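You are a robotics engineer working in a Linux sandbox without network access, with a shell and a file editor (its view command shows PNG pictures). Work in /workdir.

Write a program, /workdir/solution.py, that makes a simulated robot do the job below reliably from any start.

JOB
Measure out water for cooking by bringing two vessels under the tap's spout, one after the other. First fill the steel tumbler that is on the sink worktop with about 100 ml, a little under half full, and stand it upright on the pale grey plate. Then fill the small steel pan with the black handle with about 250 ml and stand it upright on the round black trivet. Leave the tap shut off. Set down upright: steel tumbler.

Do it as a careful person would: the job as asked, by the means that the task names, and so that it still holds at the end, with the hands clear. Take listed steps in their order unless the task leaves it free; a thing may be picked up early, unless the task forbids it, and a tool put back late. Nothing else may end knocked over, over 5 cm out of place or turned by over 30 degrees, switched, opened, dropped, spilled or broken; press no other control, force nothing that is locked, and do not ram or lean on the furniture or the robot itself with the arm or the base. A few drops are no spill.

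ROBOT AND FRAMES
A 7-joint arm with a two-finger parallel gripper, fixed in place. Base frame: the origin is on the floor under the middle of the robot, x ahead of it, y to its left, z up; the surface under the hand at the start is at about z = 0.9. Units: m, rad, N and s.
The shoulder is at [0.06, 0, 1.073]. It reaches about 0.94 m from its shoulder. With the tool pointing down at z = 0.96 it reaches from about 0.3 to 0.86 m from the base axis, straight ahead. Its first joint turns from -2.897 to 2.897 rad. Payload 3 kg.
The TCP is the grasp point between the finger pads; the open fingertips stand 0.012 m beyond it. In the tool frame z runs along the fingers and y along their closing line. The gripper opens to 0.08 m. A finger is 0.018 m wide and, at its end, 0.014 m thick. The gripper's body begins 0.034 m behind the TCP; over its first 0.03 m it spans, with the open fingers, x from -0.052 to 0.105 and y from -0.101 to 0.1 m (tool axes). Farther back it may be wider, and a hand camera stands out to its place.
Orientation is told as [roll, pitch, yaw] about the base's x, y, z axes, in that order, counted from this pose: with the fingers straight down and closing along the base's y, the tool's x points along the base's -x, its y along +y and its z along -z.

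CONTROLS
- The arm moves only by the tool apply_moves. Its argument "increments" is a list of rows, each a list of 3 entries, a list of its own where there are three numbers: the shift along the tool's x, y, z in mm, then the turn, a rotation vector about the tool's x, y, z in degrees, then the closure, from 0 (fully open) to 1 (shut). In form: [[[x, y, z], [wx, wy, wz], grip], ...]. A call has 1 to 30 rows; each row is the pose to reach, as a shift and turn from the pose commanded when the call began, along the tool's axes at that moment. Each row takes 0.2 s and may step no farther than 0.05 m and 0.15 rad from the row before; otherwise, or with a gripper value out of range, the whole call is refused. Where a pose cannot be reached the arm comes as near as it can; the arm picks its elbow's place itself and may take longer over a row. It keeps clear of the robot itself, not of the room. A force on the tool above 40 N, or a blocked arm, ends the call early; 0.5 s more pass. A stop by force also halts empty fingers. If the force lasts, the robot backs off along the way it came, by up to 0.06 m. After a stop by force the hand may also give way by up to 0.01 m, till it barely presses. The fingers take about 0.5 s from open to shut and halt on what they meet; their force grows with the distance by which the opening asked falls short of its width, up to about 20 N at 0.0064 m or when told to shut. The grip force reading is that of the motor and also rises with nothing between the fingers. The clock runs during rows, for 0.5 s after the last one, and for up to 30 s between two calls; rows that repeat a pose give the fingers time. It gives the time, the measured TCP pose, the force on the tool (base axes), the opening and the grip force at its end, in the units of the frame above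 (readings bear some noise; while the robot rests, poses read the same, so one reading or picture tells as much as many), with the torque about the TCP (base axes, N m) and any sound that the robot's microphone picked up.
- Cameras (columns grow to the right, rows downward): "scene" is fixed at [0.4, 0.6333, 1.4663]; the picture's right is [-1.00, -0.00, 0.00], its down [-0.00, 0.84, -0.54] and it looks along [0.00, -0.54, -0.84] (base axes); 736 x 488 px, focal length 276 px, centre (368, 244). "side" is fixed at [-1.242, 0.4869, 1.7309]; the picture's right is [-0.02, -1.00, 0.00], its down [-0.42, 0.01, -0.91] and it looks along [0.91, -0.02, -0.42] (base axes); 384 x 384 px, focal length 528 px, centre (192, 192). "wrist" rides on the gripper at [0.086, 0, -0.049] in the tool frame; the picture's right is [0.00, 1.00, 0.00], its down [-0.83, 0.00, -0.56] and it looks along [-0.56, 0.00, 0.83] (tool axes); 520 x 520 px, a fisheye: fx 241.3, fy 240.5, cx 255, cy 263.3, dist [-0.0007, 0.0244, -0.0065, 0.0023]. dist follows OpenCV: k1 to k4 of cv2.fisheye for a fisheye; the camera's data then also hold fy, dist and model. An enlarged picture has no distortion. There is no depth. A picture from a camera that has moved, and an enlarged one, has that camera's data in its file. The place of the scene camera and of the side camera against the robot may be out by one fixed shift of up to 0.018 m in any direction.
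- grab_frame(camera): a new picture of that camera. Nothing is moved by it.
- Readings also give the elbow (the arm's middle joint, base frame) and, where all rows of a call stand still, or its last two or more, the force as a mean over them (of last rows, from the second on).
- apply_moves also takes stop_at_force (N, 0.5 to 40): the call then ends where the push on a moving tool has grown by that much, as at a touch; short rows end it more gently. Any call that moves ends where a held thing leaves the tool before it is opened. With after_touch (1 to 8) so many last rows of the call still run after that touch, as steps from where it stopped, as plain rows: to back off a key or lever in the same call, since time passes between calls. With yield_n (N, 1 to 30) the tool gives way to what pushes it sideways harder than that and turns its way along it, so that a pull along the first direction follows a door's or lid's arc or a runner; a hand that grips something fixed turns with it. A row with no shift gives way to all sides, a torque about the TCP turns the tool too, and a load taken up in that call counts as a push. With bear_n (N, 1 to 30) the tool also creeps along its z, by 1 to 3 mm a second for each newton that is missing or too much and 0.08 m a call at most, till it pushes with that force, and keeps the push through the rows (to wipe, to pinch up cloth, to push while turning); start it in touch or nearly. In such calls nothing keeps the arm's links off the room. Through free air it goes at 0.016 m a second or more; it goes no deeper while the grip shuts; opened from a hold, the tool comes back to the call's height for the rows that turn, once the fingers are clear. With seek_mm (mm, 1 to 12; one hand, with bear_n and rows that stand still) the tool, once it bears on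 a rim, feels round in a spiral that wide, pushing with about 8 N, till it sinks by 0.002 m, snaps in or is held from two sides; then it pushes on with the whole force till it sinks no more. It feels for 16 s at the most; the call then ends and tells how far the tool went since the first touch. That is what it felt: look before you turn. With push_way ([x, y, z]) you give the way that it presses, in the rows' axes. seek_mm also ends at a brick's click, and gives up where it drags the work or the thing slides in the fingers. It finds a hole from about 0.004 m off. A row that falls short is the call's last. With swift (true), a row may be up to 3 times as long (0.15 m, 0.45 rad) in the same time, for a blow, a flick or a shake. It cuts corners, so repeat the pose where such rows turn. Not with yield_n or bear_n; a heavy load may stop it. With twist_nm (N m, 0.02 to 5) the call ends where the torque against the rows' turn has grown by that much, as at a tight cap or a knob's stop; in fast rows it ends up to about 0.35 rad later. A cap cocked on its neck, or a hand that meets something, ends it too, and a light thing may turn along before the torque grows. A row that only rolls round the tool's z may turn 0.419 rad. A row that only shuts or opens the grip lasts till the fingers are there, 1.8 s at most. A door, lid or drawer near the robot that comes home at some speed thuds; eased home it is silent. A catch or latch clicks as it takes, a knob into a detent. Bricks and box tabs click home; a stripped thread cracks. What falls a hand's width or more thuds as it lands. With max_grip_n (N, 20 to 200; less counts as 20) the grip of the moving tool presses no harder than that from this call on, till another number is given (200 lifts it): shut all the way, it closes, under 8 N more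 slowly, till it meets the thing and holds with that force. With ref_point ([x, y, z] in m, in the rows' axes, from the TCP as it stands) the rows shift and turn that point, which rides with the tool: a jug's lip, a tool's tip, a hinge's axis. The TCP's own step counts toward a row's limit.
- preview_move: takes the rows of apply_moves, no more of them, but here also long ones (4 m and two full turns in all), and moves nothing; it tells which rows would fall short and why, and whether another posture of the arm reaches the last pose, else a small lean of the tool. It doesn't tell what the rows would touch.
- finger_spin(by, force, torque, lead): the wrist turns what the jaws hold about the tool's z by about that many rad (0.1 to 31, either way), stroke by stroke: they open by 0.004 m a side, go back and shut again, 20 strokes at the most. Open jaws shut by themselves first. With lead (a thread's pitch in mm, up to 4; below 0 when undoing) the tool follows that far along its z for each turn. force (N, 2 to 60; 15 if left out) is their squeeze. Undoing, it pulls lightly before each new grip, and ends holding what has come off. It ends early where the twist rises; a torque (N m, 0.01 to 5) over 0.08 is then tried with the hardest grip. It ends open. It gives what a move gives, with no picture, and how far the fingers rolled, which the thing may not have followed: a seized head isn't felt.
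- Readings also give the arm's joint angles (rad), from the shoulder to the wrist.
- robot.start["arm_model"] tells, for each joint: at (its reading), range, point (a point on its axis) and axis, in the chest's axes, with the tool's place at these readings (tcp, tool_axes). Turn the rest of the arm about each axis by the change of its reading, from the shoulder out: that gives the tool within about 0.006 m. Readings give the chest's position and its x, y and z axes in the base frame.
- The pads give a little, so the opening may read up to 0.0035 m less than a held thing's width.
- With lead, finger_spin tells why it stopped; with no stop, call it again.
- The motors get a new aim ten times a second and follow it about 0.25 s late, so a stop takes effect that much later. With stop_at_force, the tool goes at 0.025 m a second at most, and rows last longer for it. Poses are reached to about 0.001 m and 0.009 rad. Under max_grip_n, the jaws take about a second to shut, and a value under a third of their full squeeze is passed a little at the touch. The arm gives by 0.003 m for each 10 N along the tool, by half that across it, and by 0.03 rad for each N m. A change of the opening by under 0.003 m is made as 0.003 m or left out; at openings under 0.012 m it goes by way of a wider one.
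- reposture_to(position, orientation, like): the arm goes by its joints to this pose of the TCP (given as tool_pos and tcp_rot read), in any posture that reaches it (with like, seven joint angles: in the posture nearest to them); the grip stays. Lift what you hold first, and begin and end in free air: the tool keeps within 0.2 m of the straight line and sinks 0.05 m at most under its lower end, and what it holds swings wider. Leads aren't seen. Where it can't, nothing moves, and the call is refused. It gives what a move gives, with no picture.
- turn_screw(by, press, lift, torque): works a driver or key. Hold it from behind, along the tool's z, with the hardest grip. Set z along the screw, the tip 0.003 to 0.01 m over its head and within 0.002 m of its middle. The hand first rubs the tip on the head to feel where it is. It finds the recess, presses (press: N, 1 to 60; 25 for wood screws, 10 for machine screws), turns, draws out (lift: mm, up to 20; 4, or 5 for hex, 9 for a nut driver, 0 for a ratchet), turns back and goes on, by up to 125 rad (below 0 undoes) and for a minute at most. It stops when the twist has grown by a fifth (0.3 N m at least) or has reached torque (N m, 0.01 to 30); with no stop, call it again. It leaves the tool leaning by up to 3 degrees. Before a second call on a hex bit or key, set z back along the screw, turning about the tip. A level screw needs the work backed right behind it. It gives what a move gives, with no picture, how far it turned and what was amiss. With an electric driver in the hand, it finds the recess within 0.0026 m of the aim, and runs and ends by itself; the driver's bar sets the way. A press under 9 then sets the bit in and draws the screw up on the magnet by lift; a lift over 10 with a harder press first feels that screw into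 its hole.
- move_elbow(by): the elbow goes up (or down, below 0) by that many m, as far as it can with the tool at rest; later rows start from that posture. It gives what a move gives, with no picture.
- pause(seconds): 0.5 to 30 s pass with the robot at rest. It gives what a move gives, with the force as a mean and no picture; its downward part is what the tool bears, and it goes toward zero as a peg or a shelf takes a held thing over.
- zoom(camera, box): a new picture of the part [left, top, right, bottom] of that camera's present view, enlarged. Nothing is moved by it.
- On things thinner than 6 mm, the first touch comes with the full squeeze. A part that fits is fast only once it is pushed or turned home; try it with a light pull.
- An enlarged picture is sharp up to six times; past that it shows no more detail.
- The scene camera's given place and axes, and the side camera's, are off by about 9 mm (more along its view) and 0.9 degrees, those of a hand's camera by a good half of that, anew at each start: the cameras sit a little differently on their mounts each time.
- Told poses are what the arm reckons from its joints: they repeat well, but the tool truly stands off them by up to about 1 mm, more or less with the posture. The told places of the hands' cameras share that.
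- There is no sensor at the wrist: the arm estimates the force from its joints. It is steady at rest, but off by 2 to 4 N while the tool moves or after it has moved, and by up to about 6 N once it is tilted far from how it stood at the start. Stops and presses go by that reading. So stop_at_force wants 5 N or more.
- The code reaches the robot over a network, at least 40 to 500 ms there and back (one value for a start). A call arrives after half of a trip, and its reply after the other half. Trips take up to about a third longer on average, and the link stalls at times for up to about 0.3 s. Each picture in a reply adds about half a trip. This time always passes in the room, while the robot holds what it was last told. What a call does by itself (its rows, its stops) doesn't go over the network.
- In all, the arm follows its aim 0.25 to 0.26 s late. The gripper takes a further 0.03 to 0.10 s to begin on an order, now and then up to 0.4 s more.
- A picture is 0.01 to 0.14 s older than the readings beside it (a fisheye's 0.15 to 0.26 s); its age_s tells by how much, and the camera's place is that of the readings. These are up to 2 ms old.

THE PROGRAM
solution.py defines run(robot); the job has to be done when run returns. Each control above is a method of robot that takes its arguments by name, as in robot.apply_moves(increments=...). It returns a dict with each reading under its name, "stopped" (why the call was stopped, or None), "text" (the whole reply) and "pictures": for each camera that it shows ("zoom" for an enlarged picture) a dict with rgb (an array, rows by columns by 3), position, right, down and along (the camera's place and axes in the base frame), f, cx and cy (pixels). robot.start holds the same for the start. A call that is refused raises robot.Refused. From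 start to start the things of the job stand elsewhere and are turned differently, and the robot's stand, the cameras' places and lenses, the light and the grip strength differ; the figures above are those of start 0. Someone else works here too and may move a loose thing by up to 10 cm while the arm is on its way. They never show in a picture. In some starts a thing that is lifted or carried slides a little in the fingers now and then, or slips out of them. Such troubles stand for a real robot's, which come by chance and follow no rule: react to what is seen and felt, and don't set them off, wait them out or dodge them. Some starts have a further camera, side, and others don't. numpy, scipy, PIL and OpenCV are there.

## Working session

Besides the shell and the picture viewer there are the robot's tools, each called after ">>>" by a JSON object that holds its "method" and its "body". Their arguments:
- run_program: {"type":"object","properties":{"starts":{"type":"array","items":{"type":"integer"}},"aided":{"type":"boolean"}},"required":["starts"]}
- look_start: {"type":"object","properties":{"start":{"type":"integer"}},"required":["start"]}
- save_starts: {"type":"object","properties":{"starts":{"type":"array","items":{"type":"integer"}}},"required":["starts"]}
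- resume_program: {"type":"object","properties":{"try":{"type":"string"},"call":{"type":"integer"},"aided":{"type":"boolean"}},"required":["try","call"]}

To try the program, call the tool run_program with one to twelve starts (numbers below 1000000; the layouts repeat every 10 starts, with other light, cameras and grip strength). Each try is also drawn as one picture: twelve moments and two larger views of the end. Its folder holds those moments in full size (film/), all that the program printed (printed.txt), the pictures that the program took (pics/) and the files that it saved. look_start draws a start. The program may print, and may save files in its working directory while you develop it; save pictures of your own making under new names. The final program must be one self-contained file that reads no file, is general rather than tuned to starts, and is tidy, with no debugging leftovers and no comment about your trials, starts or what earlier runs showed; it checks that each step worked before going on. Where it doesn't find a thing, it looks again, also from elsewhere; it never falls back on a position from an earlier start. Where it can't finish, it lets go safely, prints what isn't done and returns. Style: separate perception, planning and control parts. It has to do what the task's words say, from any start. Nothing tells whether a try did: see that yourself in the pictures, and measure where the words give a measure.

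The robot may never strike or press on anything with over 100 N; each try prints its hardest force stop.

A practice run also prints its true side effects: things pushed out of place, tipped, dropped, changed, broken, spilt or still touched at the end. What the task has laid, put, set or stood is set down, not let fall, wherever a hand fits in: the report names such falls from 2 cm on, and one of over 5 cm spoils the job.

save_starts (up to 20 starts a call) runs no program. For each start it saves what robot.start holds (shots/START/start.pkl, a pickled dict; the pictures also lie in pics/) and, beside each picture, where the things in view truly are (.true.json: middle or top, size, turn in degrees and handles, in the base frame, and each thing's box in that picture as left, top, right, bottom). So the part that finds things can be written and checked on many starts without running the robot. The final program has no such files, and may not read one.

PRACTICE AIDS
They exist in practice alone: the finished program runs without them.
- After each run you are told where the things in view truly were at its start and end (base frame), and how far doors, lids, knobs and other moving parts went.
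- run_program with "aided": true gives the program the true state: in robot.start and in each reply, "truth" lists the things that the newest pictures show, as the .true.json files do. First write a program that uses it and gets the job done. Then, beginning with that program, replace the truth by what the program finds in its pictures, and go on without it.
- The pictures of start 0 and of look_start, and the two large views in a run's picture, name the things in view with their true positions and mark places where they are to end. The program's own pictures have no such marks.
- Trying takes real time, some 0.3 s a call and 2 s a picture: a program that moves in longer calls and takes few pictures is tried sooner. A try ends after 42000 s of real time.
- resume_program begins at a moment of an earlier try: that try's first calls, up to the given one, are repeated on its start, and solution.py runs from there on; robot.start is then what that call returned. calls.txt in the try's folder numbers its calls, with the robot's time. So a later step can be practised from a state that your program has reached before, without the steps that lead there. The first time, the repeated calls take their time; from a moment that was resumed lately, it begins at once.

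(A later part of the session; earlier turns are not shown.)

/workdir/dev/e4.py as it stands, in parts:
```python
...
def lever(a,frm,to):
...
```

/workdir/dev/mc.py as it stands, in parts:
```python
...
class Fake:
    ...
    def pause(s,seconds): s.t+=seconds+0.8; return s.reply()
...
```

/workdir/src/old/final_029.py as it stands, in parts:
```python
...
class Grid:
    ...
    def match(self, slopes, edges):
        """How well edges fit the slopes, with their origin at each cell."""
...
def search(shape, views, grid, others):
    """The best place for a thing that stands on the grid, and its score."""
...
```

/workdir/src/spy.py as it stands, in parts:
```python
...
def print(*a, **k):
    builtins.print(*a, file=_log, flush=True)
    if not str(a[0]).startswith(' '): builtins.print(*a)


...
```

>>> {"method": "run_program", "body": {"starts": [100,111,122,133,144,155,166,177,188,199]}}

```text
start 100: the program ran to its end; ended at 229 s after 119 calls; force stops 0; side effects: none; picture: runs/029_start100/film.png
truly, at the start (base frame, m): steel tumbler middle [0.403, 0.591, 0.947], turned -50.0 degrees; side plate middle [0.218, 0.697, 0.911], turned 38.0 degrees; milk pan middle [0.27, 0.402, 0.949], turned -135.0 degrees; trivet middle [0.062, 0.52, 0.909], turned -58.0 degrees
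truly, at the end (base frame, m): steel tumbler middle [0.22, 0.698, 0.952], turned 58.0 degrees; side plate middle [0.218, 0.697, 0.911], turned 38.0 degrees; milk pan middle [0.006, 0.567, 0.967], turned 142.0 degrees; trivet middle [0.062, 0.52, 0.909], turned -58.0 degrees; washing-up liquid middle [0.481, 0.707, 1.012], turned -45.0 degrees
truly, parts that move: tap spout turns from 0 (shut) to 60 (open) degrees: 0 at the start, 0 to 0 on the way, 0 at the end; tap lever turns from 0 (shut) to 40 (open) degrees: 0 at the start, 0 to 5.7 on the way, 0 at the end; mixer speed dial turns from 0 (shut) to 120 (open) degrees: 0 at the start, 0 to 0 on the way, 0 at the end; crockery unit drawer slides from 0 (shut) to 475 (open) mm: 0 at the start, 0 to 0 on the way, 0 at the end
steel tumbler: 100 ml
pan: 250 ml
Done: both vessels are filled and stand in their places, and the tap is shut

start 111: the program ran to its end; ended at 244 s after 114 calls; force stops 0; side effects: none; picture: runs/029_start111/film.png
truly, at the start (base frame, m): steel tumbler middle [0.646, 0.099, 0.947], turned -148.0 degrees; side plate middle [0.6, 0.33, 0.911], turned -90.0 degrees; milk pan middle [0.425, 0.143, 0.949], turned 180.0 degrees; trivet middle [0.375, 0.385, 0.909], turned -99.0 degrees; washing-up liquid middle [0.79, 0.21, 1.012], turned -90.0 degrees; tap spout middle [0.71, -0.189, 1.172], turned to 0.0 degrees (shut 0.0, open 60.0)
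truly, at the end (base frame, m): steel tumbler middle [0.6, 0.327, 0.952], turned -149.0 degrees; side plate middle [0.6, 0.33, 0.911], turned -90.0 degrees; milk pan middle [0.309, 0.418, 0.967], turned 156.0 degrees; trivet middle [0.375, 0.385, 0.909], turned -99.0 degrees; washing-up liquid middle [0.79, 0.21, 1.012], turned -90.0 degrees
truly, parts that move: tap spout turns from 0 (shut) to 60 (open) degrees: 0 at the start, 0 to 0 on the way, 0 at the end; tap lever turns from 0 (shut) to 40 (open) degrees: 0 at the start, 0 to 5.8 on the way, -0 at the end; mixer speed dial turns from 0 (shut) to 120 (open) degrees: 0 at the start, 0 to 0 on the way, 0 at the end; mixer drive turns from 0 (shut) to 180 (open) degrees: 0 at the start, 0 to 0 on the way, 0 at the end
steel tumbler: 100 ml
pan: 250 ml
Done: both vessels are filled and stand in their places, and the tap is shut

start 122: the program ran to its end; ended at 192 s after 96 calls; force stops 0; side effects: none; picture: runs/029_start122/film.png
truly, at the start (base frame, m): steel tumbler middle [0.451, 0.516, 0.947], turned -142.0 degrees; side plate middle [0.261, 0.658, 0.911], turned -45.0 degrees; milk pan middle [0.27, 0.402, 0.949], turned -135.0 degrees; trivet middle [0.009, 0.558, 0.909], turned 162.0 degrees
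truly, at the end (base frame, m): steel tumbler middle [0.264, 0.657, 0.952], turned -143.0 degrees; side plate middle [0.261, 0.658, 0.911], turned -45.0 degrees; milk pan middle [0.257, 0.428, 0.949], turned -155.0 degrees; trivet middle [0.009, 0.558, 0.909], turned 162.0 degrees; tap spout middle [0.706, 0.369, 1.172], turned to 0.0 degrees (shut 0.0, open 60.0); plug middle [0.638, 0.539, 0.916], turned -45.0 degrees
truly, parts that move: tap spout turns from 0 (shut) to 60 (open) degrees: 0 at the start, 0 to 0 on the way, 0 at the end; tap lever turns from 0 (shut) to 40 (open) degrees: 0 at the start, 0 to 6 on the way, 0 at the end; mixer speed dial turns from 0 (shut) to 120 (open) degrees: 0 at the start, 0 to 0 on the way, 0 at the end
steel tumbler: 101 ml
Stopped: no water runs into the pan
Not done: 250 ml in the pan, stood on the trivet

start 133: the program ran to its end; ended at 245 s after 122 calls; force stops 0; side effects: none; picture: runs/029_start133/film.png
truly, at the start (base frame, m): steel tumbler middle [0.653, 0.079, 0.947], turned -28.0 degrees; side plate middle [0.6, 0.28, 0.911], turned -90.0 degrees; milk pan middle [0.425, 0.093, 0.949], turned 180.0 degrees; trivet middle [0.386, 0.377, 0.909], turned -2.0 degrees
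truly, at the end (base frame, m): steel tumbler middle [0.6, 0.279, 0.952], turned -40.0 degrees; side plate middle [0.6, 0.28, 0.911], turned -90.0 degrees; milk pan middle [0.329, 0.423, 0.967], turned 145.0 degrees; trivet middle [0.386, 0.377, 0.909], turned -3.0 degrees; washing-up liquid middle [0.79, 0.16, 1.012], turned -90.0 degrees
truly, parts that move: tap spout turns from 0 (shut) to 60 (open) degrees: 0 at the start, 0 to 0 on the way, 0 at the end; tap lever turns from 0 (shut) to 40 (open) degrees: 0 at the start, 0 to 5.1 on the way, -0 at the end; mixer speed dial turns from 0 (shut) to 120 (open) degrees: 0 at the start, 0 to 0 on the way, 0 at the end; crockery unit drawer slides from 0 (shut) to 475 (open) mm: 0 at the start, 0 to 0 on the way, 0 at the end
steel tumbler: 100 ml
pan: 250 ml
Done: both vessels are filled and stand in their places, and the tap is shut

start 144: the program ran to its end; ended at 250 s after 124 calls; force stops 0; side effects: none; picture: runs/029_start144/film.png
truly, at the start (base frame, m): steel tumbler middle [0.341, 0.62, 0.947], turned 131.0 degrees; side plate middle [0.212, 0.733, 0.911], turned -46.0 degrees; milk pan middle [0.234, 0.437, 0.949], turned -135.0 degrees; trivet middle [0.017, 0.591, 0.909], turned -130.0 degrees
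truly, at the end (base frame, m): steel tumbler middle [0.214, 0.731, 0.952], turned -125.0 degrees; side plate middle [0.212, 0.733, 0.911], turned -46.0 degrees; milk pan middle [-0.052, 0.555, 0.967], turned -151.0 degrees; trivet middle [0.017, 0.591, 0.909], turned -130.0 degrees; washing-up liquid middle [0.445, 0.743, 1.012], turned -45.0 degrees
truly, parts that move: tap spout turns from 0 (shut) to 60 (open) degrees: 0 at the start, 0 to 0 on the way, 0 at the end; tap lever turns from 0 (shut) to 40 (open) degrees: 0 at the start, 0 to 5.8 on the way, 0 at the end; mixer speed dial turns from 0 (shut) to 120 (open) degrees: 0 at the start, 0 to 0 on the way, 0 at the end; crockery unit drawer slides from 0 (shut) to 475 (open) mm: 0 at the start, 0 to 0 on the way, 0 at the end
steel tumbler: 100 ml
pan: 250 ml
Done: both vessels are filled and stand in their places, and the tap is shut

start 155: the program ran to its end; ended at 253 s after 130 calls; force stops 0; side effects: none; picture: runs/029_start155/film.png
truly, at the start (base frame, m): steel tumbler middle [0.433, 0.595, 0.947], turned 133.0 degrees; side plate middle [0.262, 0.658, 0.911], turned -45.0 degrees; milk pan middle [0.27, 0.402, 0.949], turned -135.0 degrees; trivet middle [0.003, 0.535, 0.909], turned 32.0 degrees; tap spout middle [0.706, 0.369, 1.172], turned to 0.0 degrees (shut 0.0, open 60.0)
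truly, at the end (base frame, m): steel tumbler middle [0.262, 0.657, 0.952], turned 176.0 degrees; side plate middle [0.262, 0.658, 0.911], turned -45.0 degrees; milk pan middle [-0.059, 0.574, 0.967], turned 149.0 degrees; trivet middle [0.003, 0.535, 0.909], turned 32.0 degrees; washing-up liquid middle [0.481, 0.707, 1.012], turned -45.0 degrees
truly, parts that move: tap spout turns from 0 (shut) to 60 (open) degrees: 0 at the start, 0 to 0 on the way, 0 at the end; tap lever turns from 0 (shut) to 40 (open) degrees: 0 at the start, 0 to 5.7 on the way, 0 at the end; mixer speed dial turns from 0 (shut) to 120 (open) degrees: 0 at the start, 0 to 0 on the way, 0 at the end; crockery unit drawer slides from 0 (shut) to 475 (open) mm: 0 at the start, 0 to 0 on the way, 0 at the end
steel tumbler: 100 ml
pan: 250 ml
Done: both vessels are filled and stand in their places, and the tap is shut

start 166: the program ran to its end; ended at 228 s after 114 calls; force stops 0; side effects: none; picture: runs/029_start166/film.png
truly, at the start (base frame, m): steel tumbler middle [0.481, 0.621, 0.947], turned 46.0 degrees; side plate middle [0.291, 0.719, 0.911], turned 145.0 degrees; milk pan middle [0.305, 0.437, 0.949], turned -135.0 degrees; trivet middle [0.069, 0.554, 0.909], turned -48.0 degrees; tap spout middle [0.741, 0.404, 1.172], turned to 0.0 degrees (shut 0.0, open 60.0)
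truly, at the end (base frame, m): steel tumbler middle [0.29, 0.717, 0.952], turned 81.0 degrees; side plate middle [0.291, 0.719, 0.911], turned 145.0 degrees; milk pan middle [0.015, 0.602, 0.967], turned 143.0 degrees; trivet middle [0.069, 0.554, 0.909], turned -48.0 degrees; washing-up liquid middle [0.516, 0.742, 1.012], turned -45.0 degrees
truly, parts that move: tap spout turns from 0 (shut) to 60 (open) degrees: 0 at the start, 0 to 0 on the way, 0 at the end; tap lever turns from 0 (shut) to 40 (open) degrees: 0 at the start, 0 to 5.7 on the way, 0 at the end; mixer speed dial turns from 0 (shut) to 120 (open) degrees: 0 at the start, 0 to 0 on the way, 0 at the end; crockery unit drawer slides from 0 (shut) to 475 (open) mm: 0 at the start, 0 to 0 on the way, 0 at the end
steel tumbler: 100 ml
pan: 250 ml
Done: both vessels are filled and stand in their places, and the tap is shut

start 177: the program ran to its end; ended at 284 s after 140 calls; force stops 0; side effects: none; picture: runs/029_start177/film.png
truly, at the start (base frame, m): steel tumbler middle [0.694, 0.105, 0.947], turned 179.0 degrees; side plate middle [0.578, 0.341, 0.911], turned -65.0 degrees; milk pan middle [0.49, 0.085, 0.949], turned 5.0 degrees; trivet middle [0.336, 0.377, 0.909], turned 2.0 degrees; washing-up liquid middle [0.79, 0.16, 1.012], turned -90.0 degrees; sponge middle [0.785, 0.05, 0.918]; dish-wash bar middle [0.795, 0.36, 0.915], turned -82.0 degrees; steel soap dish middle [0.795, 0.36, 0.907], turned -90.0 degrees; tap spout middle [0.71, -0.239, 1.172], turned to 0.0 degrees (shut 0.0, open 60.0)
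truly, at the end (base frame, m): steel tumbler middle [0.578, 0.338, 0.952], turned -107.0 degrees; side plate middle [0.578, 0.341, 0.911], turned -65.0 degrees; milk pan middle [0.49, 0.085, 0.949], turned 5.0 degrees; trivet middle [0.336, 0.377, 0.909], turned 2.0 degrees; tap spout middle [0.71, -0.239, 1.172], turned to 0.0 degrees (shut 0.0, open 60.0); plug middle [0.782, -0.07, 0.916], turned -90.0 degrees
truly, parts that move: tap spout turns from 0 (shut) to 60 (open) degrees: 0 at the start, 0 to 0 on the way, 0 at the end; tap lever turns from 0 (shut) to 40 (open) degrees: 0 at the start, 0 to 5.8 on the way, 0 at the end; mixer speed dial turns from 0 (shut) to 120 (open) degrees: 0 at the start, 0 to 0 on the way, 0 at the end
steel tumbler: -22 ml
steel tumbler: -37 ml
steel tumbler: -52 ml
steel tumbler: -66 ml
Stopped: the steel tumbler does not stand on the plate
Not done: 100 ml in the steel tumbler, stood on the plate
Not done: 250 ml in the pan, stood on the trivet

start 188: the program ran to its end; ended at 263 s after 121 calls; force stops 0; side effects: none; picture: runs/029_start188/film.png
truly, at the start (base frame, m): steel tumbler middle [0.45, 0.646, 0.947], turned 96.0 degrees; side plate middle [0.262, 0.728, 0.911], turned -45.0 degrees; milk pan middle [0.27, 0.473, 0.949], turned -135.0 degrees; trivet middle [0.021, 0.61, 0.909], turned -122.0 degrees; tap spout middle [0.706, 0.44, 1.172], turned to 0.0 degrees (shut 0.0, open 60.0)
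truly, at the end (base frame, m): steel tumbler middle [0.267, 0.726, 0.952], turned 128.0 degrees; side plate middle [0.262, 0.728, 0.911], turned -45.0 degrees; milk pan middle [-0.048, 0.591, 0.967], turned -161.0 degrees; trivet middle [0.021, 0.61, 0.909], turned -122.0 degrees; washing-up liquid middle [0.481, 0.778, 1.012], turned -45.0 degrees
truly, parts that move: tap spout turns from 0 (shut) to 60 (open) degrees: 0 at the start, 0 to 0 on the way, 0 at the end; tap lever turns from 0 (shut) to 40 (open) degrees: 0 at the start, 0 to 5.1 on the way, -0 at the end; mixer speed dial turns from 0 (shut) to 120 (open) degrees: 0 at the start, 0 to 0 on the way, 0 at the end; mixer drive turns from 0 (shut) to 180 (open) degrees: 0 at the start, 0 to 0 on the way, 0 at the end
steel tumbler: 100 ml
pan: 250 ml
Done: both vessels are filled and stand in their places, and the tap is shut

start 199: the program ran to its end; ended at 232 s after 121 calls; force stops 0; side effects: none; picture: runs/029_start199/film.png
truly, at the start (base frame, m): steel tumbler middle [0.67, 0.102, 0.947], turned -151.0 degrees; side plate middle [0.604, 0.333, 0.911], turned -91.0 degrees; milk pan middle [0.425, 0.093, 0.949], turned 180.0 degrees; trivet middle [0.376, 0.336, 0.909], turned 78.0 degrees; tap spout middle [0.71, -0.239, 1.172], turned to 0.0 degrees (shut 0.0, open 60.0); tap lever middle [0.788, -0.298, 0.972], turned to 0.0 degrees (shut 0.0, open 40.0); plug middle [0.782, -0.07, 0.916], turned -90.0 degrees
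truly, at the end (base frame, m): steel tumbler middle [0.602, 0.334, 0.952], turned -100.0 degrees; side plate middle [0.604, 0.333, 0.911], turned -91.0 degrees; milk pan middle [0.308, 0.363, 0.967], turned 163.0 degrees; trivet middle [0.376, 0.336, 0.909], turned 78.0 degrees; washing-up liquid middle [0.79, 0.16, 1.012], turned -90.0 degrees
truly, parts that move: tap spout turns from 0 (shut) to 60 (open) degrees: 0 at the start, 0 to 0 on the way, 0 at the end; tap lever turns from 0 (shut) to 40 (open) degrees: 0 at the start, 0 to 6.1 on the way, 0 at the end; mixer speed dial turns from 0 (shut) to 120 (open) degrees: 0 at the start, 0 to 0 on the way, 0 at the end; mixer drive turns from 0 (shut) to 180 (open) degrees: 0 at the start, 0 to 0 on the way, 0 at the end; crockery unit drawer slides from 0 (shut) to 475 (open) mm: 0 at the start, 0 to 0 on the way, 0 at the end
steel tumbler: 100 ml
pan: 250 ml
Done: both vessels are filled and stand in their places, and the tap is shut
```

```bash
cd /workdir/runs; ls 029_start122 029_start122/pics | head -60; cat 029_start122/calls.txt | awk '{printf "%s | ", $0} END{print ""}' | cut -c1-3000; echo; cat 029_start177/calls.txt | head -60| awk '{printf "%s | ", $0} END{print ""}'; cat 029_start177/printed.txt
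```

```text
029_start122:
calls.txt
film
film.png
pics
printed.txt
solution.py

029_start122/pics:
000_scene.json
000_scene.png
000_side.json
000_side.png
000_wrist.json
000_wrist.png
003_wrist.json
003_wrist.png
005_wrist.json
005_wrist.png
009_wrist.json
009_wrist.png
012_wrist.json
012_wrist.png
033_wrist.json
033_wrist.png
034_zoom.json
034_zoom.png
038_wrist.json
038_wrist.png
040_wrist.json
040_wrist.png
043_wrist.json
043_wrist.png
049_wrist.json
049_wrist.png
064_wrist.json
064_wrist.png
066_wrist.json
066_wrist.png
071_wrist.json
071_wrist.png
076_wrist.json
076_wrist.png
079_wrist.json
079_wrist.png
119_wrist.json
119_wrist.png
120_zoom.json
120_zoom.png
1 7.3 s apply_moves | 2 7.4 s grab_frame | 3 12.0 s apply_moves | 4 12.1 s grab_frame | 5 13.8 s reposture_to | 6 17.8 s apply_moves | 7 17.9 s grab_frame | 8 21.1 s apply_moves | 9 21.2 s grab_frame | 10 26.8 s apply_moves | 11 28.2 s reposture_to | 12 34.1 s apply_moves | 13 37.3 s apply_moves | 14 38.3 s apply_moves | 15 39.1 s apply_moves | 16 40.1 s apply_moves | 17 41.1 s apply_moves | 18 41.9 s apply_moves | 19 43.3 s apply_moves | 20 44.1 s apply_moves | 21 44.9 s apply_moves | 22 45.9 s apply_moves | 23 47.5 s apply_moves | 24 52.6 s apply_moves | 25 52.7 s grab_frame | 26 52.8 s zoom | 27 53.9 s apply_moves | 28 59.7 s apply_moves | 29 59.8 s grab_frame | 30 62.6 s apply_moves | 31 62.7 s grab_frame | 32 65.9 s apply_moves | 33 66.0 s grab_frame | 34 67.8 s apply_moves | 35 69.4 s apply_moves | 36 71.2 s apply_moves | 37 76.1 s apply_moves | 38 76.2 s grab_frame | 39 77.9 s apply_moves | 40 79.5 s pause | 41 81.1 s pause | 42 82.7 s pause | 43 84.3 s pause | 44 85.8 s pause | 45 87.4 s pause | 46 89.0 s pause | 47 90.8 s apply_moves | 48 97.2 s apply_moves | 49 97.3 s grab_frame | 50 99.8 s apply_moves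 | 51 99.9 s grab_frame | 52 103.1 s apply_moves | 53 104.1 s apply_moves | 54 106.9 s apply_moves | 55 107.0 s grab_frame | 56 108.1 s apply_moves | 57 109.5 s reposture_to | 58 114.3 s apply_moves | 59 114.4 s grab_frame | 60 118.8 s apply_moves | 61 118.9 s grab_frame | 62 121.8 s apply_moves | 63 123.0 s apply_moves | 64 124.8 s apply_moves | 65 129.9 s apply_moves | 66 131.5 s apply_moves | 67 133.1 s pause | 68 134.7 s pause | 69 136.3 s pause | 70 137.9 s pause | 71 139.5 s pause | 72 141.1 s pause | 73 142.6 s pause | 74 144.2 s apply_moves | 75 148.3 s apply_moves | 76 151.6 s apply_moves | 77 153.3 s apply_moves | 78 156.1 s apply_moves | 79 160.8 s apply_moves | 80 164.8 s apply_moves | 81 165.8 s apply_moves | 82 166.9 s reposture_to | 83 172.8 s apply_moves | 84 176.0 s apply_moves | 85 176.9 s apply_moves | 86 177.7 s apply_moves | 87 179.5 s apply_moves | 88 180.6 s apply_moves | 89 181.3 s apply_moves | 90 182.1 s apply_moves | 91 183.1 s apply_moves | 92 185.2 s apply_moves | 93 186.3 s reposture_to | 94 191.5 s apply_moves | 95 191.6 s grab_frame | 96 191.8 s zoom | 

1 6.2 s apply_moves | 2 6.5 s grab_frame | 3 8.3 s reposture_to | 4 12.8 s apply_moves | 5 13.1 s grab_frame | 6 15.1 s reposture_to | 7 19.4 s apply_moves | 8 19.7 s grab_frame | 9 23.0 s apply_moves | 10 23.2 s grab_frame | 11 29.0 s apply_moves | 12 30.5 s reposture_to | 13 35.9 s apply_moves | 14 39.1 s apply_moves | 15 40.2 s apply_moves | 16 41.2 s apply_moves | 17 42.3 s apply_moves | 18 43.5 s apply_moves | 19 44.4 s apply_moves | 20 46.0 s apply_moves | 21 46.9 s apply_moves | 22 47.8 s apply_moves | 23 49.0 s apply_moves | 24 50.7 s apply_moves | 25 56.1 s apply_moves | 26 56.3 s grab_frame | 27 56.7 s zoom | 28 57.9 s apply_moves | 29 61.9 s apply_moves | 30 62.1 s grab_frame |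 31 65.1 s apply_moves | 32 65.5 s grab_frame | 33 68.9 s apply_moves | 34 69.2 s grab_frame | 35 71.2 s apply_moves | 36 72.8 s apply_moves | 37 74.7 s apply_moves | 38 80.1 s apply_moves | 39 80.3 s grab_frame | 40 82.1 s apply_moves | 41 83.9 s pause | 42 85.6 s pause | 43 87.3 s apply_moves | 44 93.4 s apply_moves | 45 93.6 s grab_frame | 46 96.3 s apply_moves | 47 96.5 s grab_frame | 48 99.8 s apply_moves | 49 100.8 s apply_moves | 50 103.7 s apply_moves | 51 103.9 s grab_frame | 52 105.0 s apply_moves | 53 106.5 s reposture_to | 54 109.0 s apply_moves | 55 109.2 s grab_frame | 56 112.3 s apply_moves | 57 112.5 s grab_frame | 58 116.0 s apply_moves | 59 116.2 s grab_frame | 60 118.2 s apply_moves | 
steel tumbler: -22 ml
steel tumbler: -37 ml
steel tumbler: -52 ml
steel tumbler: -66 ml
Stopped: the steel tumbler does not stand on the plate
Not done: 100 ml in the steel tumbler, stood on the plate
Not done: 250 ml in the pan, stood on the trivet
```

View /workdir/runs/029_start177/film.png

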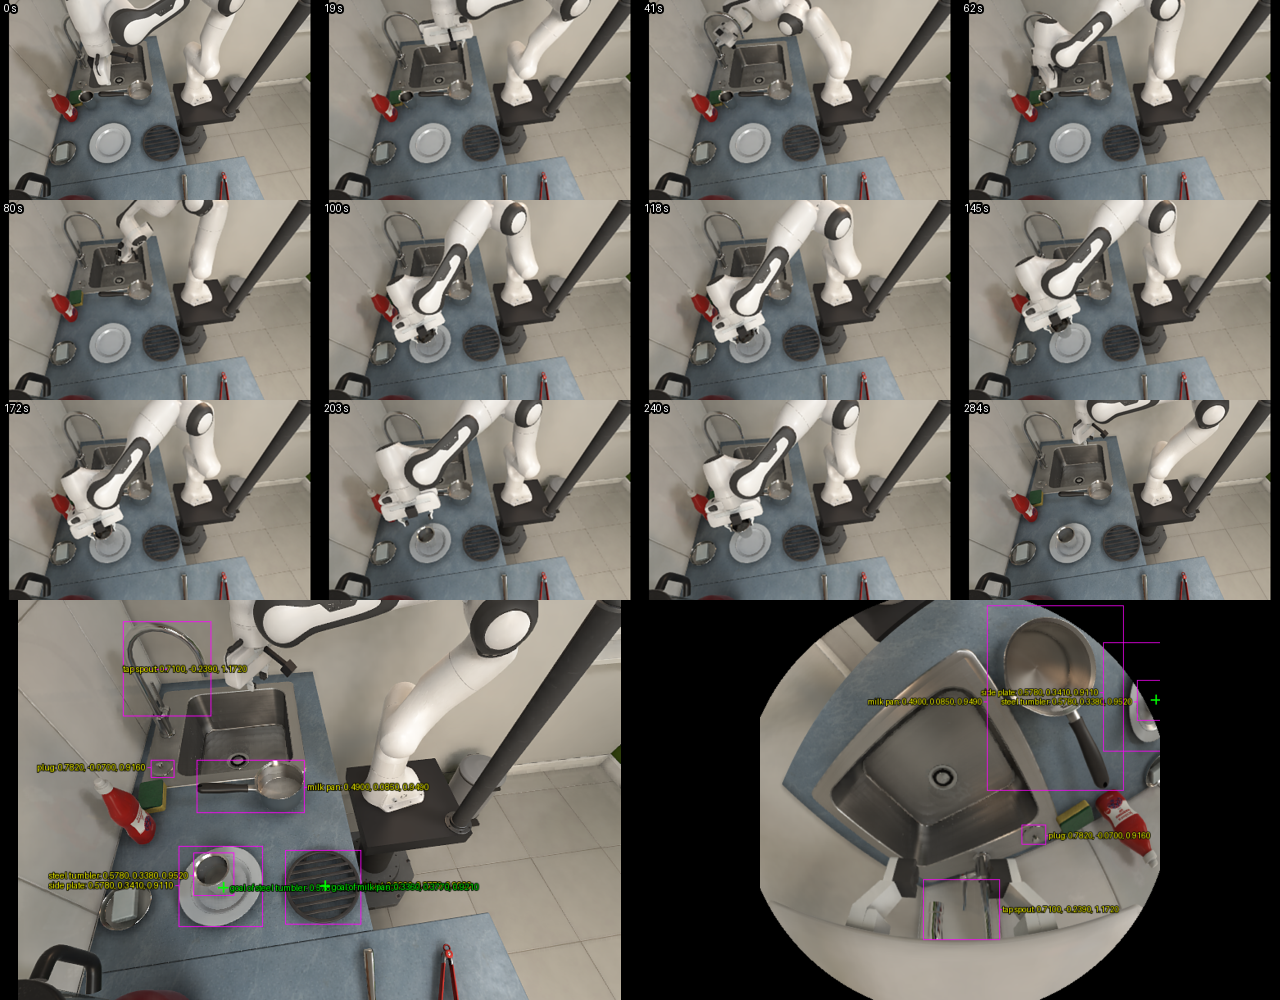

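```bash
cd /workdir; cat > solution.py <<'E'
def run(robot):
    o = robot.start
    print(o["time_s"], o["wrist_force"], o["ft_torque"], o["tool_pos"], o["joint angles"])
    for i in range(22):
        o = robot.pause(seconds=1.0)
        print(o["time_s"], o["wrist_force"], o["ft_torque"], o["tool_pos"], o["joint angles"])
E
```

```text
(no output)
```

>>> {"method": "resume_program", "body": {"try": "029_start177", "call": 40}}

```text
start 177: the program ran to its end; ended at 120 s after 22 calls; force stops 0; side effects: tumbler is still touched; picture: runs/030_start177/film.png
truly, at the start (base frame, m): steel tumbler middle [0.694, 0.105, 0.947], turned 179.0 degrees; side plate middle [0.578, 0.341, 0.911], turned -65.0 degrees; milk pan middle [0.49, 0.085, 0.949], turned 5.0 degrees; trivet middle [0.336, 0.377, 0.909], turned 2.0 degrees; washing-up liquid middle [0.79, 0.16, 1.012], turned -90.0 degrees; sponge middle [0.785, 0.05, 0.918]; dish-wash bar middle [0.795, 0.36, 0.915], turned -82.0 degrees; steel soap dish middle [0.795, 0.36, 0.907], turned -90.0 degrees; tap spout middle [0.71, -0.239, 1.172], turned to 0.0 degrees (shut 0.0, open 60.0)
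truly, at the end (base frame, m): steel tumbler middle [0.599, -0.238, 0.945], turned 148.0 degrees; side plate middle [0.578, 0.341, 0.911], turned -65.0 degrees; milk pan middle [0.49, 0.085, 0.949], turned 5.0 degrees; trivet middle [0.336, 0.377, 0.909], turned 2.0 degrees; tap lever middle [0.786, -0.298, 0.972], turned to 5.5 degrees (shut 0.0, open 40.0); tap spout middle [0.71, -0.239, 1.172], turned to 0.0 degrees (shut 0.0, open 60.0); plug middle [0.782, -0.07, 0.916], turned -90.0 degrees; sponge middle [0.785, 0.05, 0.918]; washing-up liquid middle [0.79, 0.16, 1.012], turned -90.0 degrees
truly, parts that move: tap spout turns from 0 (shut) to 60 (open) degrees: 0 at the start, 0 to 0 on the way, 0 at the end; tap lever turns from 0 (shut) to 40 (open) degrees: 0 at the start, 0 to 5.5 on the way, 5.5 at the end
[-1.0, -2.0, 2.0] [0.26, 0.18, 0.07] [0.5865, -0.2379, 0.9698] [-0.204, 0.12, -0.197, 2.307, 1.92, 0.346, -2.187]
87.3 [-0.9, -2.0, 1.9] [0.26, 0.19, 0.06] [0.5865, -0.2379, 0.9697] [-0.204, 0.12, -0.197, 2.307, 1.92, 0.346, -2.187]
89.0 [-1.0, -2.1, 1.7] [0.27, 0.17, 0.08] [0.5865, -0.2379, 0.9697] [-0.204, 0.12, -0.197, 2.307, 1.92, 0.346, -2.187]
90.8 [-0.9, -1.9, 1.7] [0.26, 0.18, 0.05] [0.5865, -0.2379, 0.9697] [-0.204, 0.12, -0.197, 2.307, 1.92, 0.346, -2.187]
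92.5 [-0.8, -2.1, 1.4] [0.28, 0.18, 0.07] [0.5866, -0.2379, 0.9697] [-0.204, 0.12, -0.197, 2.307, 1.92, 0.346, -2.187]
94.2 [-0.9, -2.0, 1.4] [0.27, 0.19, 0.07] [0.5866, -0.2379, 0.9696] [-0.204, 0.12, -0.197, 2.307, 1.92, 0.346, -2.187]
95.9 [-0.9, -2.0, 1.4] [0.27, 0.21, 0.08] [0.5866, -0.2379, 0.9696] [-0.204, 0.12, -0.197, 2.307, 1.92, 0.346, -2.187]
97.7 [-0.9, -2.1, 1.1] [0.27, 0.18, 0.08] [0.5866, -0.2379, 0.9696] [-0.204, 0.12, -0.197, 2.307, 1.92, 0.346, -2.187]
99.4 [-0.8, -2.0, 1.1] [0.27, 0.22, 0.07] [0.5866, -0.2379, 0.9695] [-0.204, 0.12, -0.197, 2.307, 1.92, 0.346, -2.187]
101.1 [-1.0, -2.1, 0.7] [0.29, 0.17, 0.09] [0.5866, -0.2379, 0.9695] [-0.204, 0.12, -0.197, 2.307, 1.92, 0.346, -2.187]
102.8 [-0.8, -2.1, 0.7] [0.29, 0.19, 0.09] [0.5866, -0.2379, 0.9695] [-0.204, 0.12, -0.197, 2.307, 1.92, 0.346, -2.187]
104.5 [-0.8, -2.3, 0.6] [0.29, 0.19, 0.1] [0.5866, -0.2379, 0.9695] [-0.204, 0.12, -0.197, 2.307, 1.92, 0.346, -2.187]
106.2 [-0.9, -2.0, 0.6] [0.27, 0.19, 0.08] [0.5866, -0.2379, 0.9694] [-0.204, 0.12, -0.197, 2.307, 1.92, 0.346, -2.187]
107.9 [-0.8, -2.2, 0.5] [0.3, 0.2, 0.09] [0.5866, -0.2379, 0.9694] [-0.204, 0.12, -0.197, 2.307, 1.92, 0.346, -2.187]
109.6 [-1.0, -2.1, 0.3] [0.29, 0.16, 0.09] [0.5867, -0.2379, 0.9694] [-0.204, 0.12, -0.197, 2.307, 1.92, 0.346, -2.187]
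111.4 [-0.9, -1.9, 0.2] [0.28, 0.18, 0.07] [0.5867, -0.2379, 0.9694] [-0.204, 0.12, -0.197, 2.307, 1.92, 0.346, -2.187]
113.1 [-0.9, -2.2, 0.2] [0.29, 0.18, 0.08] [0.5867, -0.2379, 0.9694] [-0.204, 0.12, -0.197, 2.307, 1.92, 0.346, -2.187]
114.8 [-0.9, -2.2, 0.2] [0.3, 0.19, 0.09] [0.5867, -0.2379, 0.9694] [-0.204, 0.12, -0.197, 2.307, 1.92, 0.346, -2.187]
116.5 [-0.8, -2.3, 0.4] [0.29, 0.22, 0.09] [0.5867, -0.2379, 0.9694] [-0.204, 0.12, -0.197, 2.307, 1.92, 0.346, -2.187]
118.3 [-1.0, -2.3, 0.2] [0.3, 0.19, 0.1] [0.5867, -0.2379, 0.9694] [-0.204, 0.12, -0.197, 2.307, 1.92, 0.346, -2.187]
120.0 [-0.8, -2.1, 0.3] [0.29, 0.22, 0.08] [0.5867, -0.2379, 0.9694] [-0.204, 0.12, -0.197, 2.307, 1.92, 0.346, -2.187]
```

>>> {"method": "resume_program", "body": {"try": "029_start122", "call": 66}}

```text
start 122: the program ran to its end; ended at 166 s after 22 calls; force stops 0; side effects: milk pan is still touched; picture: runs/031_start122/film.png
truly, at the start (base frame, m): steel tumbler middle [0.451, 0.516, 0.947], turned -142.0 degrees; side plate middle [0.261, 0.658, 0.911], turned -45.0 degrees; milk pan middle [0.27, 0.402, 0.949], turned -135.0 degrees; trivet middle [0.009, 0.558, 0.909], turned 162.0 degrees
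truly, at the end (base frame, m): steel tumbler middle [0.264, 0.657, 0.952], turned -143.0 degrees; side plate middle [0.261, 0.658, 0.911], turned -45.0 degrees; milk pan middle [0.531, 0.303, 0.974], turned 175.0 degrees; trivet middle [0.009, 0.558, 0.909], turned 162.0 degrees; plug middle [0.638, 0.539, 0.916], turned -45.0 degrees; tap spout middle [0.706, 0.369, 1.172], turned to 0.0 degrees (shut 0.0, open 60.0); sponge middle [0.554, 0.626, 0.918]; tap lever middle [0.802, 0.381, 0.972], turned to 5.9 degrees (shut 0.0, open 40.0); washing-up liquid middle [0.481, 0.707, 1.012], turned -45.0 degrees
truly, parts that move: tap spout turns from 0 (shut) to 60 (open) degrees: 0 at the start, 0 to 0 on the way, 0 at the end; tap lever turns from 0 (shut) to 40 (open) degrees: 0 at the start, 0 to 5.9 on the way, 5.9 at the end; mixer speed dial turns from 0 (shut) to 120 (open) degrees: 0 at the start, 0 to 0 on the way, 0 at the end
5, 0.55, 0.21] [0.4719, 0.3039, 0.9702] [0.737, -0.009, -0.086, 2.393, -0.15, 0.66, -2.293]
136.3 [1.6, -2.7, -0.2] [0.25, 0.58, 0.2] [0.4719, 0.3039, 0.9702] [0.737, -0.009, -0.086, 2.393, -0.148, 0.66, -2.295]
137.9 [1.6, -2.6, -0.3] [0.25, 0.57, 0.2] [0.4719, 0.3038, 0.9701] [0.737, -0.009, -0.086, 2.393, -0.148, 0.66, -2.295]
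139.5 [1.6, -2.6, -0.1] [0.24, 0.59, 0.21] [0.4719, 0.3039, 0.9701] [0.737, -0.009, -0.086, 2.393, -0.148, 0.66, -2.295]
141.1 [1.5, -2.7, -0.2] [0.25, 0.61, 0.19] [0.4719, 0.3039, 0.97] [0.737, -0.009, -0.086, 2.393, -0.147, 0.66, -2.297]
142.6 [1.7, -2.6, -0.2] [0.25, 0.64, 0.21] [0.4719, 0.3039, 0.97] [0.737, -0.009, -0.086, 2.393, -0.147, 0.66, -2.297]
144.2 [1.6, -2.6, -0.1] [0.25, 0.65, 0.2] [0.4719, 0.3039, 0.97] [0.737, -0.009, -0.086, 2.393, -0.145, 0.661, -2.297]
145.8 [1.6, -2.6, -0.2] [0.24, 0.67, 0.2] [0.4719, 0.3039, 0.9699] [0.737, -0.007, -0.086, 2.393, -0.145, 0.661, -2.299]
147.4 [1.7, -2.7, -0.2] [0.26, 0.69, 0.2] [0.4719, 0.3039, 0.9699] [0.737, -0.007, -0.086, 2.391, -0.145, 0.661, -2.299]
149.0 [1.7, -2.6, -0.2] [0.26, 0.71, 0.21] [0.4719, 0.3039, 0.9698] [0.737, -0.007, -0.086, 2.391, -0.143, 0.661, -2.299]
150.6 [1.7, -2.7, -0.2] [0.25, 0.73, 0.22] [0.4719, 0.3039, 0.9698] [0.737, -0.007, -0.086, 2.391, -0.143, 0.661, -2.3]
152.2 [1.7, -2.7, -0.1] [0.27, 0.74, 0.2] [0.4719, 0.3039, 0.9697] [0.737, -0.007, -0.086, 2.391, -0.143, 0.663, -2.3]
153.7 [1.7, -2.6, -0.2] [0.25, 0.75, 0.2] [0.4719, 0.3039, 0.9697] [0.737, -0.007, -0.086, 2.391, -0.141, 0.663, -2.3]
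155.3 [1.7, -2.5, -0.2] [0.26, 0.79, 0.19] [0.4718, 0.3039, 0.9697] [0.737, -0.007, -0.086, 2.391, -0.141, 0.663, -2.3]
156.9 [1.8, -2.6, -0.2] [0.26, 0.8, 0.2] [0.4718, 0.3039, 0.9696] [0.737, -0.007, -0.086, 2.391, -0.141, 0.663, -2.302]
158.5 [1.7, -2.6, -0.2] [0.26, 0.8, 0.18] [0.4718, 0.3039, 0.9696] [0.737, -0.007, -0.086, 2.391, -0.14, 0.663, -2.302]
160.1 [1.8, -2.6, -0.2] [0.27, 0.83, 0.18] [0.4718, 0.3039, 0.9696] [0.737, -0.007, -0.086, 2.389, -0.14, 0.665, -2.302]
161.7 [1.8, -2.6, -0.2] [0.25, 0.84, 0.18] [0.4718, 0.3039, 0.9695] [0.737, -0.007, -0.086, 2.389, -0.138, 0.665, -2.304]
163.3 [1.7, -2.5, -0.5] [0.26, 0.85, 0.19] [0.4718, 0.3039, 0.9695] [0.737, -0.005, -0.086, 2.389, -0.138, 0.665, -2.304]
164.9 [1.7, -2.7, -0.6] [0.28, 0.85, 0.19] [0.4716, 0.3038, 0.9695] [0.737, -0.005, -0.086, 2.389, -0.138, 0.665, -2.304]
166.4 [1.7, -2.6, -0.7] [0.26, 0.89, 0.2] [0.4716, 0.3038, 0.9695] [0.737, -0.005, -0.086, 2.389, -0.136, 0.665, -2.306]
```

```bash
cd /workdir; cp src/old/final_029.py solution.py; head -3 runs/030_start177/printed.txt runs/031_start122/printed.txt; cat > dev/w1.py <<'E'
import re,glob,ast,numpy as np,pickle
def fills(f):
    out=[];cur=None;lever=None;true=None;res=[]
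    for l in open(f):
        m=re.search(r'lever is (\S+)',l)
        if m: lever=float(m[1])
        m=re.search(r'TRUE tap lever.* now (\S+)',l)
        if m: true=float(m[1])
        m=re.match(r'  #\d+ pause t (\S+) .* p (\[.*?\]) r (\[.*?\]) F (\[.*?\]) T (\[.*?\]) w (\S+)',l)
        if m and 'fill' in l:
            if cur is None: cur=[]; out.append((lever,true,cur))
            cur.append([float(m[1])]+sum((ast.literal_eval(m[i]) for i in (2,3,4,5)),[])+[float(m[6])])
        elif l.startswith('  #'): cur=None
    return [(a,b,np.array(c)) for a,b,c in out if len(c)>3]
D=[]
for f in sorted(glob.glob('/workdir/runs/02[0-9]_*/log.txt')):
    for est,true,r in fills(f):
        if est is None or true is None: continue
        D.append((f.split('/')[3],est,true,r))
pickle.dump(D,open('/tmp/fills.pkl','wb'))
for name,est,true,r in D:
    t=r[:,0]; s=lambda k:np.polyfit(t,r[:,k],1)[0]
    pan=r[0,-1]<0.03; ft=88*np.radians(true-1.1)
    lean=np.radians(-8 if pan else 50); c=0.3e-3*np.cos(lean)**2+0.15e-3*np.sin(lean)**2
    print(name,'pan' if pan else 'tum','est %.2f true %.1f d %.2f'%(est,true,true-est),'force %.2f sag %.2f'%(-s(9)/.00981/ft,-s(3)/c/.00981/ft),'ends %.2f'%((r[0,3]-r[-1,3])/(t[-1]-t[0])/c/.00981/ft),'torque %.2f'%(np.hypot(s(10),s(11))/.135/.00981/ft) if pan else '',len(r))
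E
python3 dev/w1.py | sort -k2,2 -s
```

```text
==> runs/030_start177/printed.txt <==
82.1 [-0.8, -1.9, 1.1] [0.28, 0.12, 0.04] [0.5862, -0.238, 0.9694] [-0.204, 0.12, -0.197, 2.307, 1.923, 0.346, -2.189]
83.8 [-1.0, -2.0, 2.1] [0.26, 0.17, 0.08] [0.5865, -0.2379, 0.9698] [-0.204, 0.12, -0.197, 2.307, 1.92, 0.346, -2.187]
85.5 [-1.0, -2.0, 2.0] [0.26, 0.18, 0.07] [0.5865, -0.2379, 0.9698] [-0.204, 0.12, -0.197, 2.307, 1.92, 0.346, -2.187]

==> runs/031_start122/printed.txt <==
131.5 [1.1, -2.7, -0.1] [0.26, 0.49, 0.22] [0.4722, 0.3035, 0.97] [0.737, -0.009, -0.086, 2.395, -0.15, 0.658, -2.293]
133.1 [1.7, -2.7, -0.2] [0.25, 0.55, 0.21] [0.4719, 0.3039, 0.9702] [0.737, -0.009, -0.086, 2.393, -0.15, 0.658, -2.293]
134.7 [1.5, -2.6, -0.2] [0.25, 0.55, 0.21] [0.4719, 0.3039, 0.9702] [0.737, -0.009, -0.086, 2.393, -0.15, 0.66, -2.293]
020_start35 pan est 5.50 true 5.9 d 0.40 force 0.96 sag 0.78 ends 0.92 torque 1.06 20
020_start39 pan est 5.40 true 5.8 d 0.40 force 0.98 sag 0.63 ends 0.77 torque 1.05 20
020_start40 pan est 5.20 true 5.4 d 0.20 force 1.05 sag 0.92 ends 0.75 torque 1.19 23
020_start41 pan est 5.80 true 5.9 d 0.10 force 1.03 sag 1.19 ends 1.16 torque 1.01 19
020_start42 pan est 5.30 true 5.7 d 0.40 force 1.02 sag 1.24 ends 1.29 torque 1.01 20
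020_start43 pan est 5.10 true 6.0 d 0.90 force 0.94 sag 1.12 ends 1.25 torque 0.92 18
020_start44 pan est 5.20 true 5.5 d 0.30 force 1.13 sag 1.35 ends 1.20 torque 0.93 18
020_start46 pan est 5.20 true 6.9 d 1.70 force 1.07 sag 1.13 ends 1.18 torque 1.09 13
020_start47 pan est 5.50 true 5.6 d 0.10 force 1.05 sag 1.33 ends 1.27 torque 1.08 23
020_start48 pan est 5.40 true 5.6 d 0.20 force 1.06 sag 1.31 ends 1.32 torque 0.95 19
022_start16 pan est 5.00 true 5.1 d 0.10 force 0.95 sag 0.78 ends 0.59 torque 0.97 25
022_start17 pan est 5.80 true 6.1 d 0.30 force 1.08 sag 0.54 ends 0.46 torque 0.85 18
022_start43 pan est 5.54 true 5.7 d 0.16 force 1.02 sag 0.86 ends 0.95 torque 1.02 17
022_start46 pan est 5.75 true 6.0 d 0.25 force 0.75 sag 1.18 ends 1.10 torque 1.23 16
024_start19 pan est 5.72 true 5.8 d 0.08 force 1.06 sag 0.97 ends 1.11 torque 0.86 18
025_start14 pan est 5.68 true 5.7 d 0.02 force 1.08 sag 1.04 ends 1.13 torque 0.92 20
025_start19 pan est 5.94 true 5.9 d -0.04 force 1.08 sag 1.42 ends 1.49 torque 2.40 17
026_start14 pan est 5.63 true 5.8 d 0.17 force 0.68 sag 0.52 ends 0.64 torque 1.39 20
026_start19 pan est 5.64 true 5.6 d -0.04 force 1.14 sag 1.19 ends 1.17 torque 0.96 18
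027_start50 pan est 5.01 true 5.1 d 0.09 force 1.16 sag 0.50 ends 0.77 torque 0.88 23
027_start57 pan est 5.09 true 5.1 d 0.01 force 0.99 sag 1.40 ends 1.28 torque 1.01 22
028_start51 pan est 5.87 true 5.9 d 0.03 force 1.82 sag 0.52 ends 0.66 torque 2.10 19
028_start52 pan est 4.97 true 5.0 d 0.03 force 0.87 sag 0.82 ends 0.00 torque 0.98 21
028_start53 pan est 5.68 true 5.8 d 0.12 force 1.03 sag 1.28 ends 1.32 torque 1.14 17
028_start54 pan est 5.06 true 5.0 d -0.06 force 1.07 sag 1.66 ends 1.83 torque 0.99 19
028_start55 pan est 5.60 true 5.6 d 0.00 force 1.02 sag 1.21 ends 1.17 torque 0.90 17
028_start56 pan est 4.97 true 5.0 d 0.03 force 1.05 sag 1.20 ends 1.24 torque 1.14 25
028_start58 pan est 5.83 true 5.9 d 0.07 force 1.05 sag 1.28 ends 1.17 torque 1.11 16
028_start59 pan est 5.64 true 5.6 d -0.04 force 0.63 sag 0.97 ends 1.11 torque 1.50 19
028_start60 pan est 5.31 true 5.3 d -0.01 force 1.20 sag -0.02 ends 0.32 torque 1.61 22
028_start67 pan est 5.09 true 5.3 d 0.21 force 1.04 sag 0.64 ends 0.61 torque 0.97 21
020_start35 tum est 5.50 true 5.9 d 0.40 force 1.18 sag 0.88 ends 0.69  7
020_start39 tum est 5.40 true 5.8 d 0.40 force 1.15 sag 1.32 ends 1.37  7
020_start40 tum est 5.20 true 5.4 d 0.20 force 1.01 sag 1.21 ends 1.31  8
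020_start41 tum est 5.80 true 5.9 d 0.10 force 0.98 sag 1.19 ends 1.39  7
020_start42 tum est 5.30 true 5.7 d 0.40 force 0.99 sag 1.35 ends 1.42  7
020_start43 tum est 5.10 true 6.0 d 0.90 force 0.93 sag 1.79 ends 2.22  7
020_start44 tum est 5.20 true 5.5 d 0.30 force 1.12 sag 1.32 ends 1.37  7
020_start46 tum est 5.20 true 6.9 d 1.70 force 1.01 sag 0.84 ends 0.70  5
020_start47 tum est 5.50 true 5.6 d 0.10 force 0.92 sag 1.20 ends 1.25  8
020_start48 tum est 5.40 true 5.6 d 0.20 force 1.32 sag 1.33 ends 1.38  7
022_start16 tum est 5.00 true 5.1 d 0.10 force 0.83 sag 1.31 ends 1.21  9
022_start17 tum est 5.80 true 6.1 d 0.30 force 0.89 sag 1.32 ends 1.23  7
022_start43 tum est 5.54 true 5.7 d 0.16 force 1.04 sag 1.33 ends 1.43  6
022_start46 tum est 5.75 true 6.0 d 0.25 force 1.04 sag 1.35 ends 1.35  6
023_start14 tum est 5.68 true 5.7 d 0.02 force 1.05 sag 1.39 ends 1.45  7
023_start19 tum est 4.93 true 5.0 d 0.07 force 1.03 sag 1.31 ends 1.32  8
024_start14 tum est 5.66 true 5.6 d -0.06 force 0.80 sag 1.40 ends 1.45  7
024_start19 tum est 5.72 true 5.8 d 0.08 force 0.82 sag 0.87 ends 0.76  6
025_start14 tum est 5.68 true 5.7 d 0.02 force 0.92 sag 1.24 ends 1.45  7
025_start19 tum est 5.94 true 5.9 d -0.04 force 0.98 sag 1.47 ends 1.47  6
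026_start14 tum est 5.63 true 5.8 d 0.17 force 1.04 sag 1.34 ends 1.39  7
026_start19 tum est 5.64 true 5.6 d -0.04 force 1.10 sag 1.47 ends 1.58  6
027_start50 tum est 5.01 true 5.1 d 0.09 force 0.83 sag 4.05 ends 3.43  8
027_start57 tum est 5.09 true 5.1 d 0.01 force 0.88 sag 1.50 ends 1.33  8
028_start51 tum est 5.87 true 5.9 d 0.03 force 1.04 sag 1.34 ends 1.39  7
028_start52 tum est 4.97 true 5.0 d 0.03 force 0.93 sag 0.88 ends 0.66  8
028_start53 tum est 5.68 true 5.8 d 0.12 force 1.33 sag 0.85 ends 0.75  6
028_start54 tum est 5.06 true 5.0 d -0.06 force 0.81 sag 1.22 ends 1.43  7
028_start55 tum est 5.60 true 5.6 d 0.00 force 0.90 sag 1.38 ends 1.48  6
028_start56 tum est 4.97 true 5.0 d 0.03 force 1.03 sag 1.13 ends 1.31  9
028_start58 tum est 5.83 true 5.9 d 0.07 force 1.10 sag 1.29 ends 1.39  6
028_start59 tum est 5.64 true 5.6 d -0.04 force 0.91 sag 1.15 ends 1.34  7
028_start60 tum est 5.31 true 5.3 d -0.01 force 1.13 sag 1.25 ends 1.37  8
028_start67 tum est 5.09 true 5.3 d 0.21 force 0.89 sag 1.22 ends 1.22  8
```

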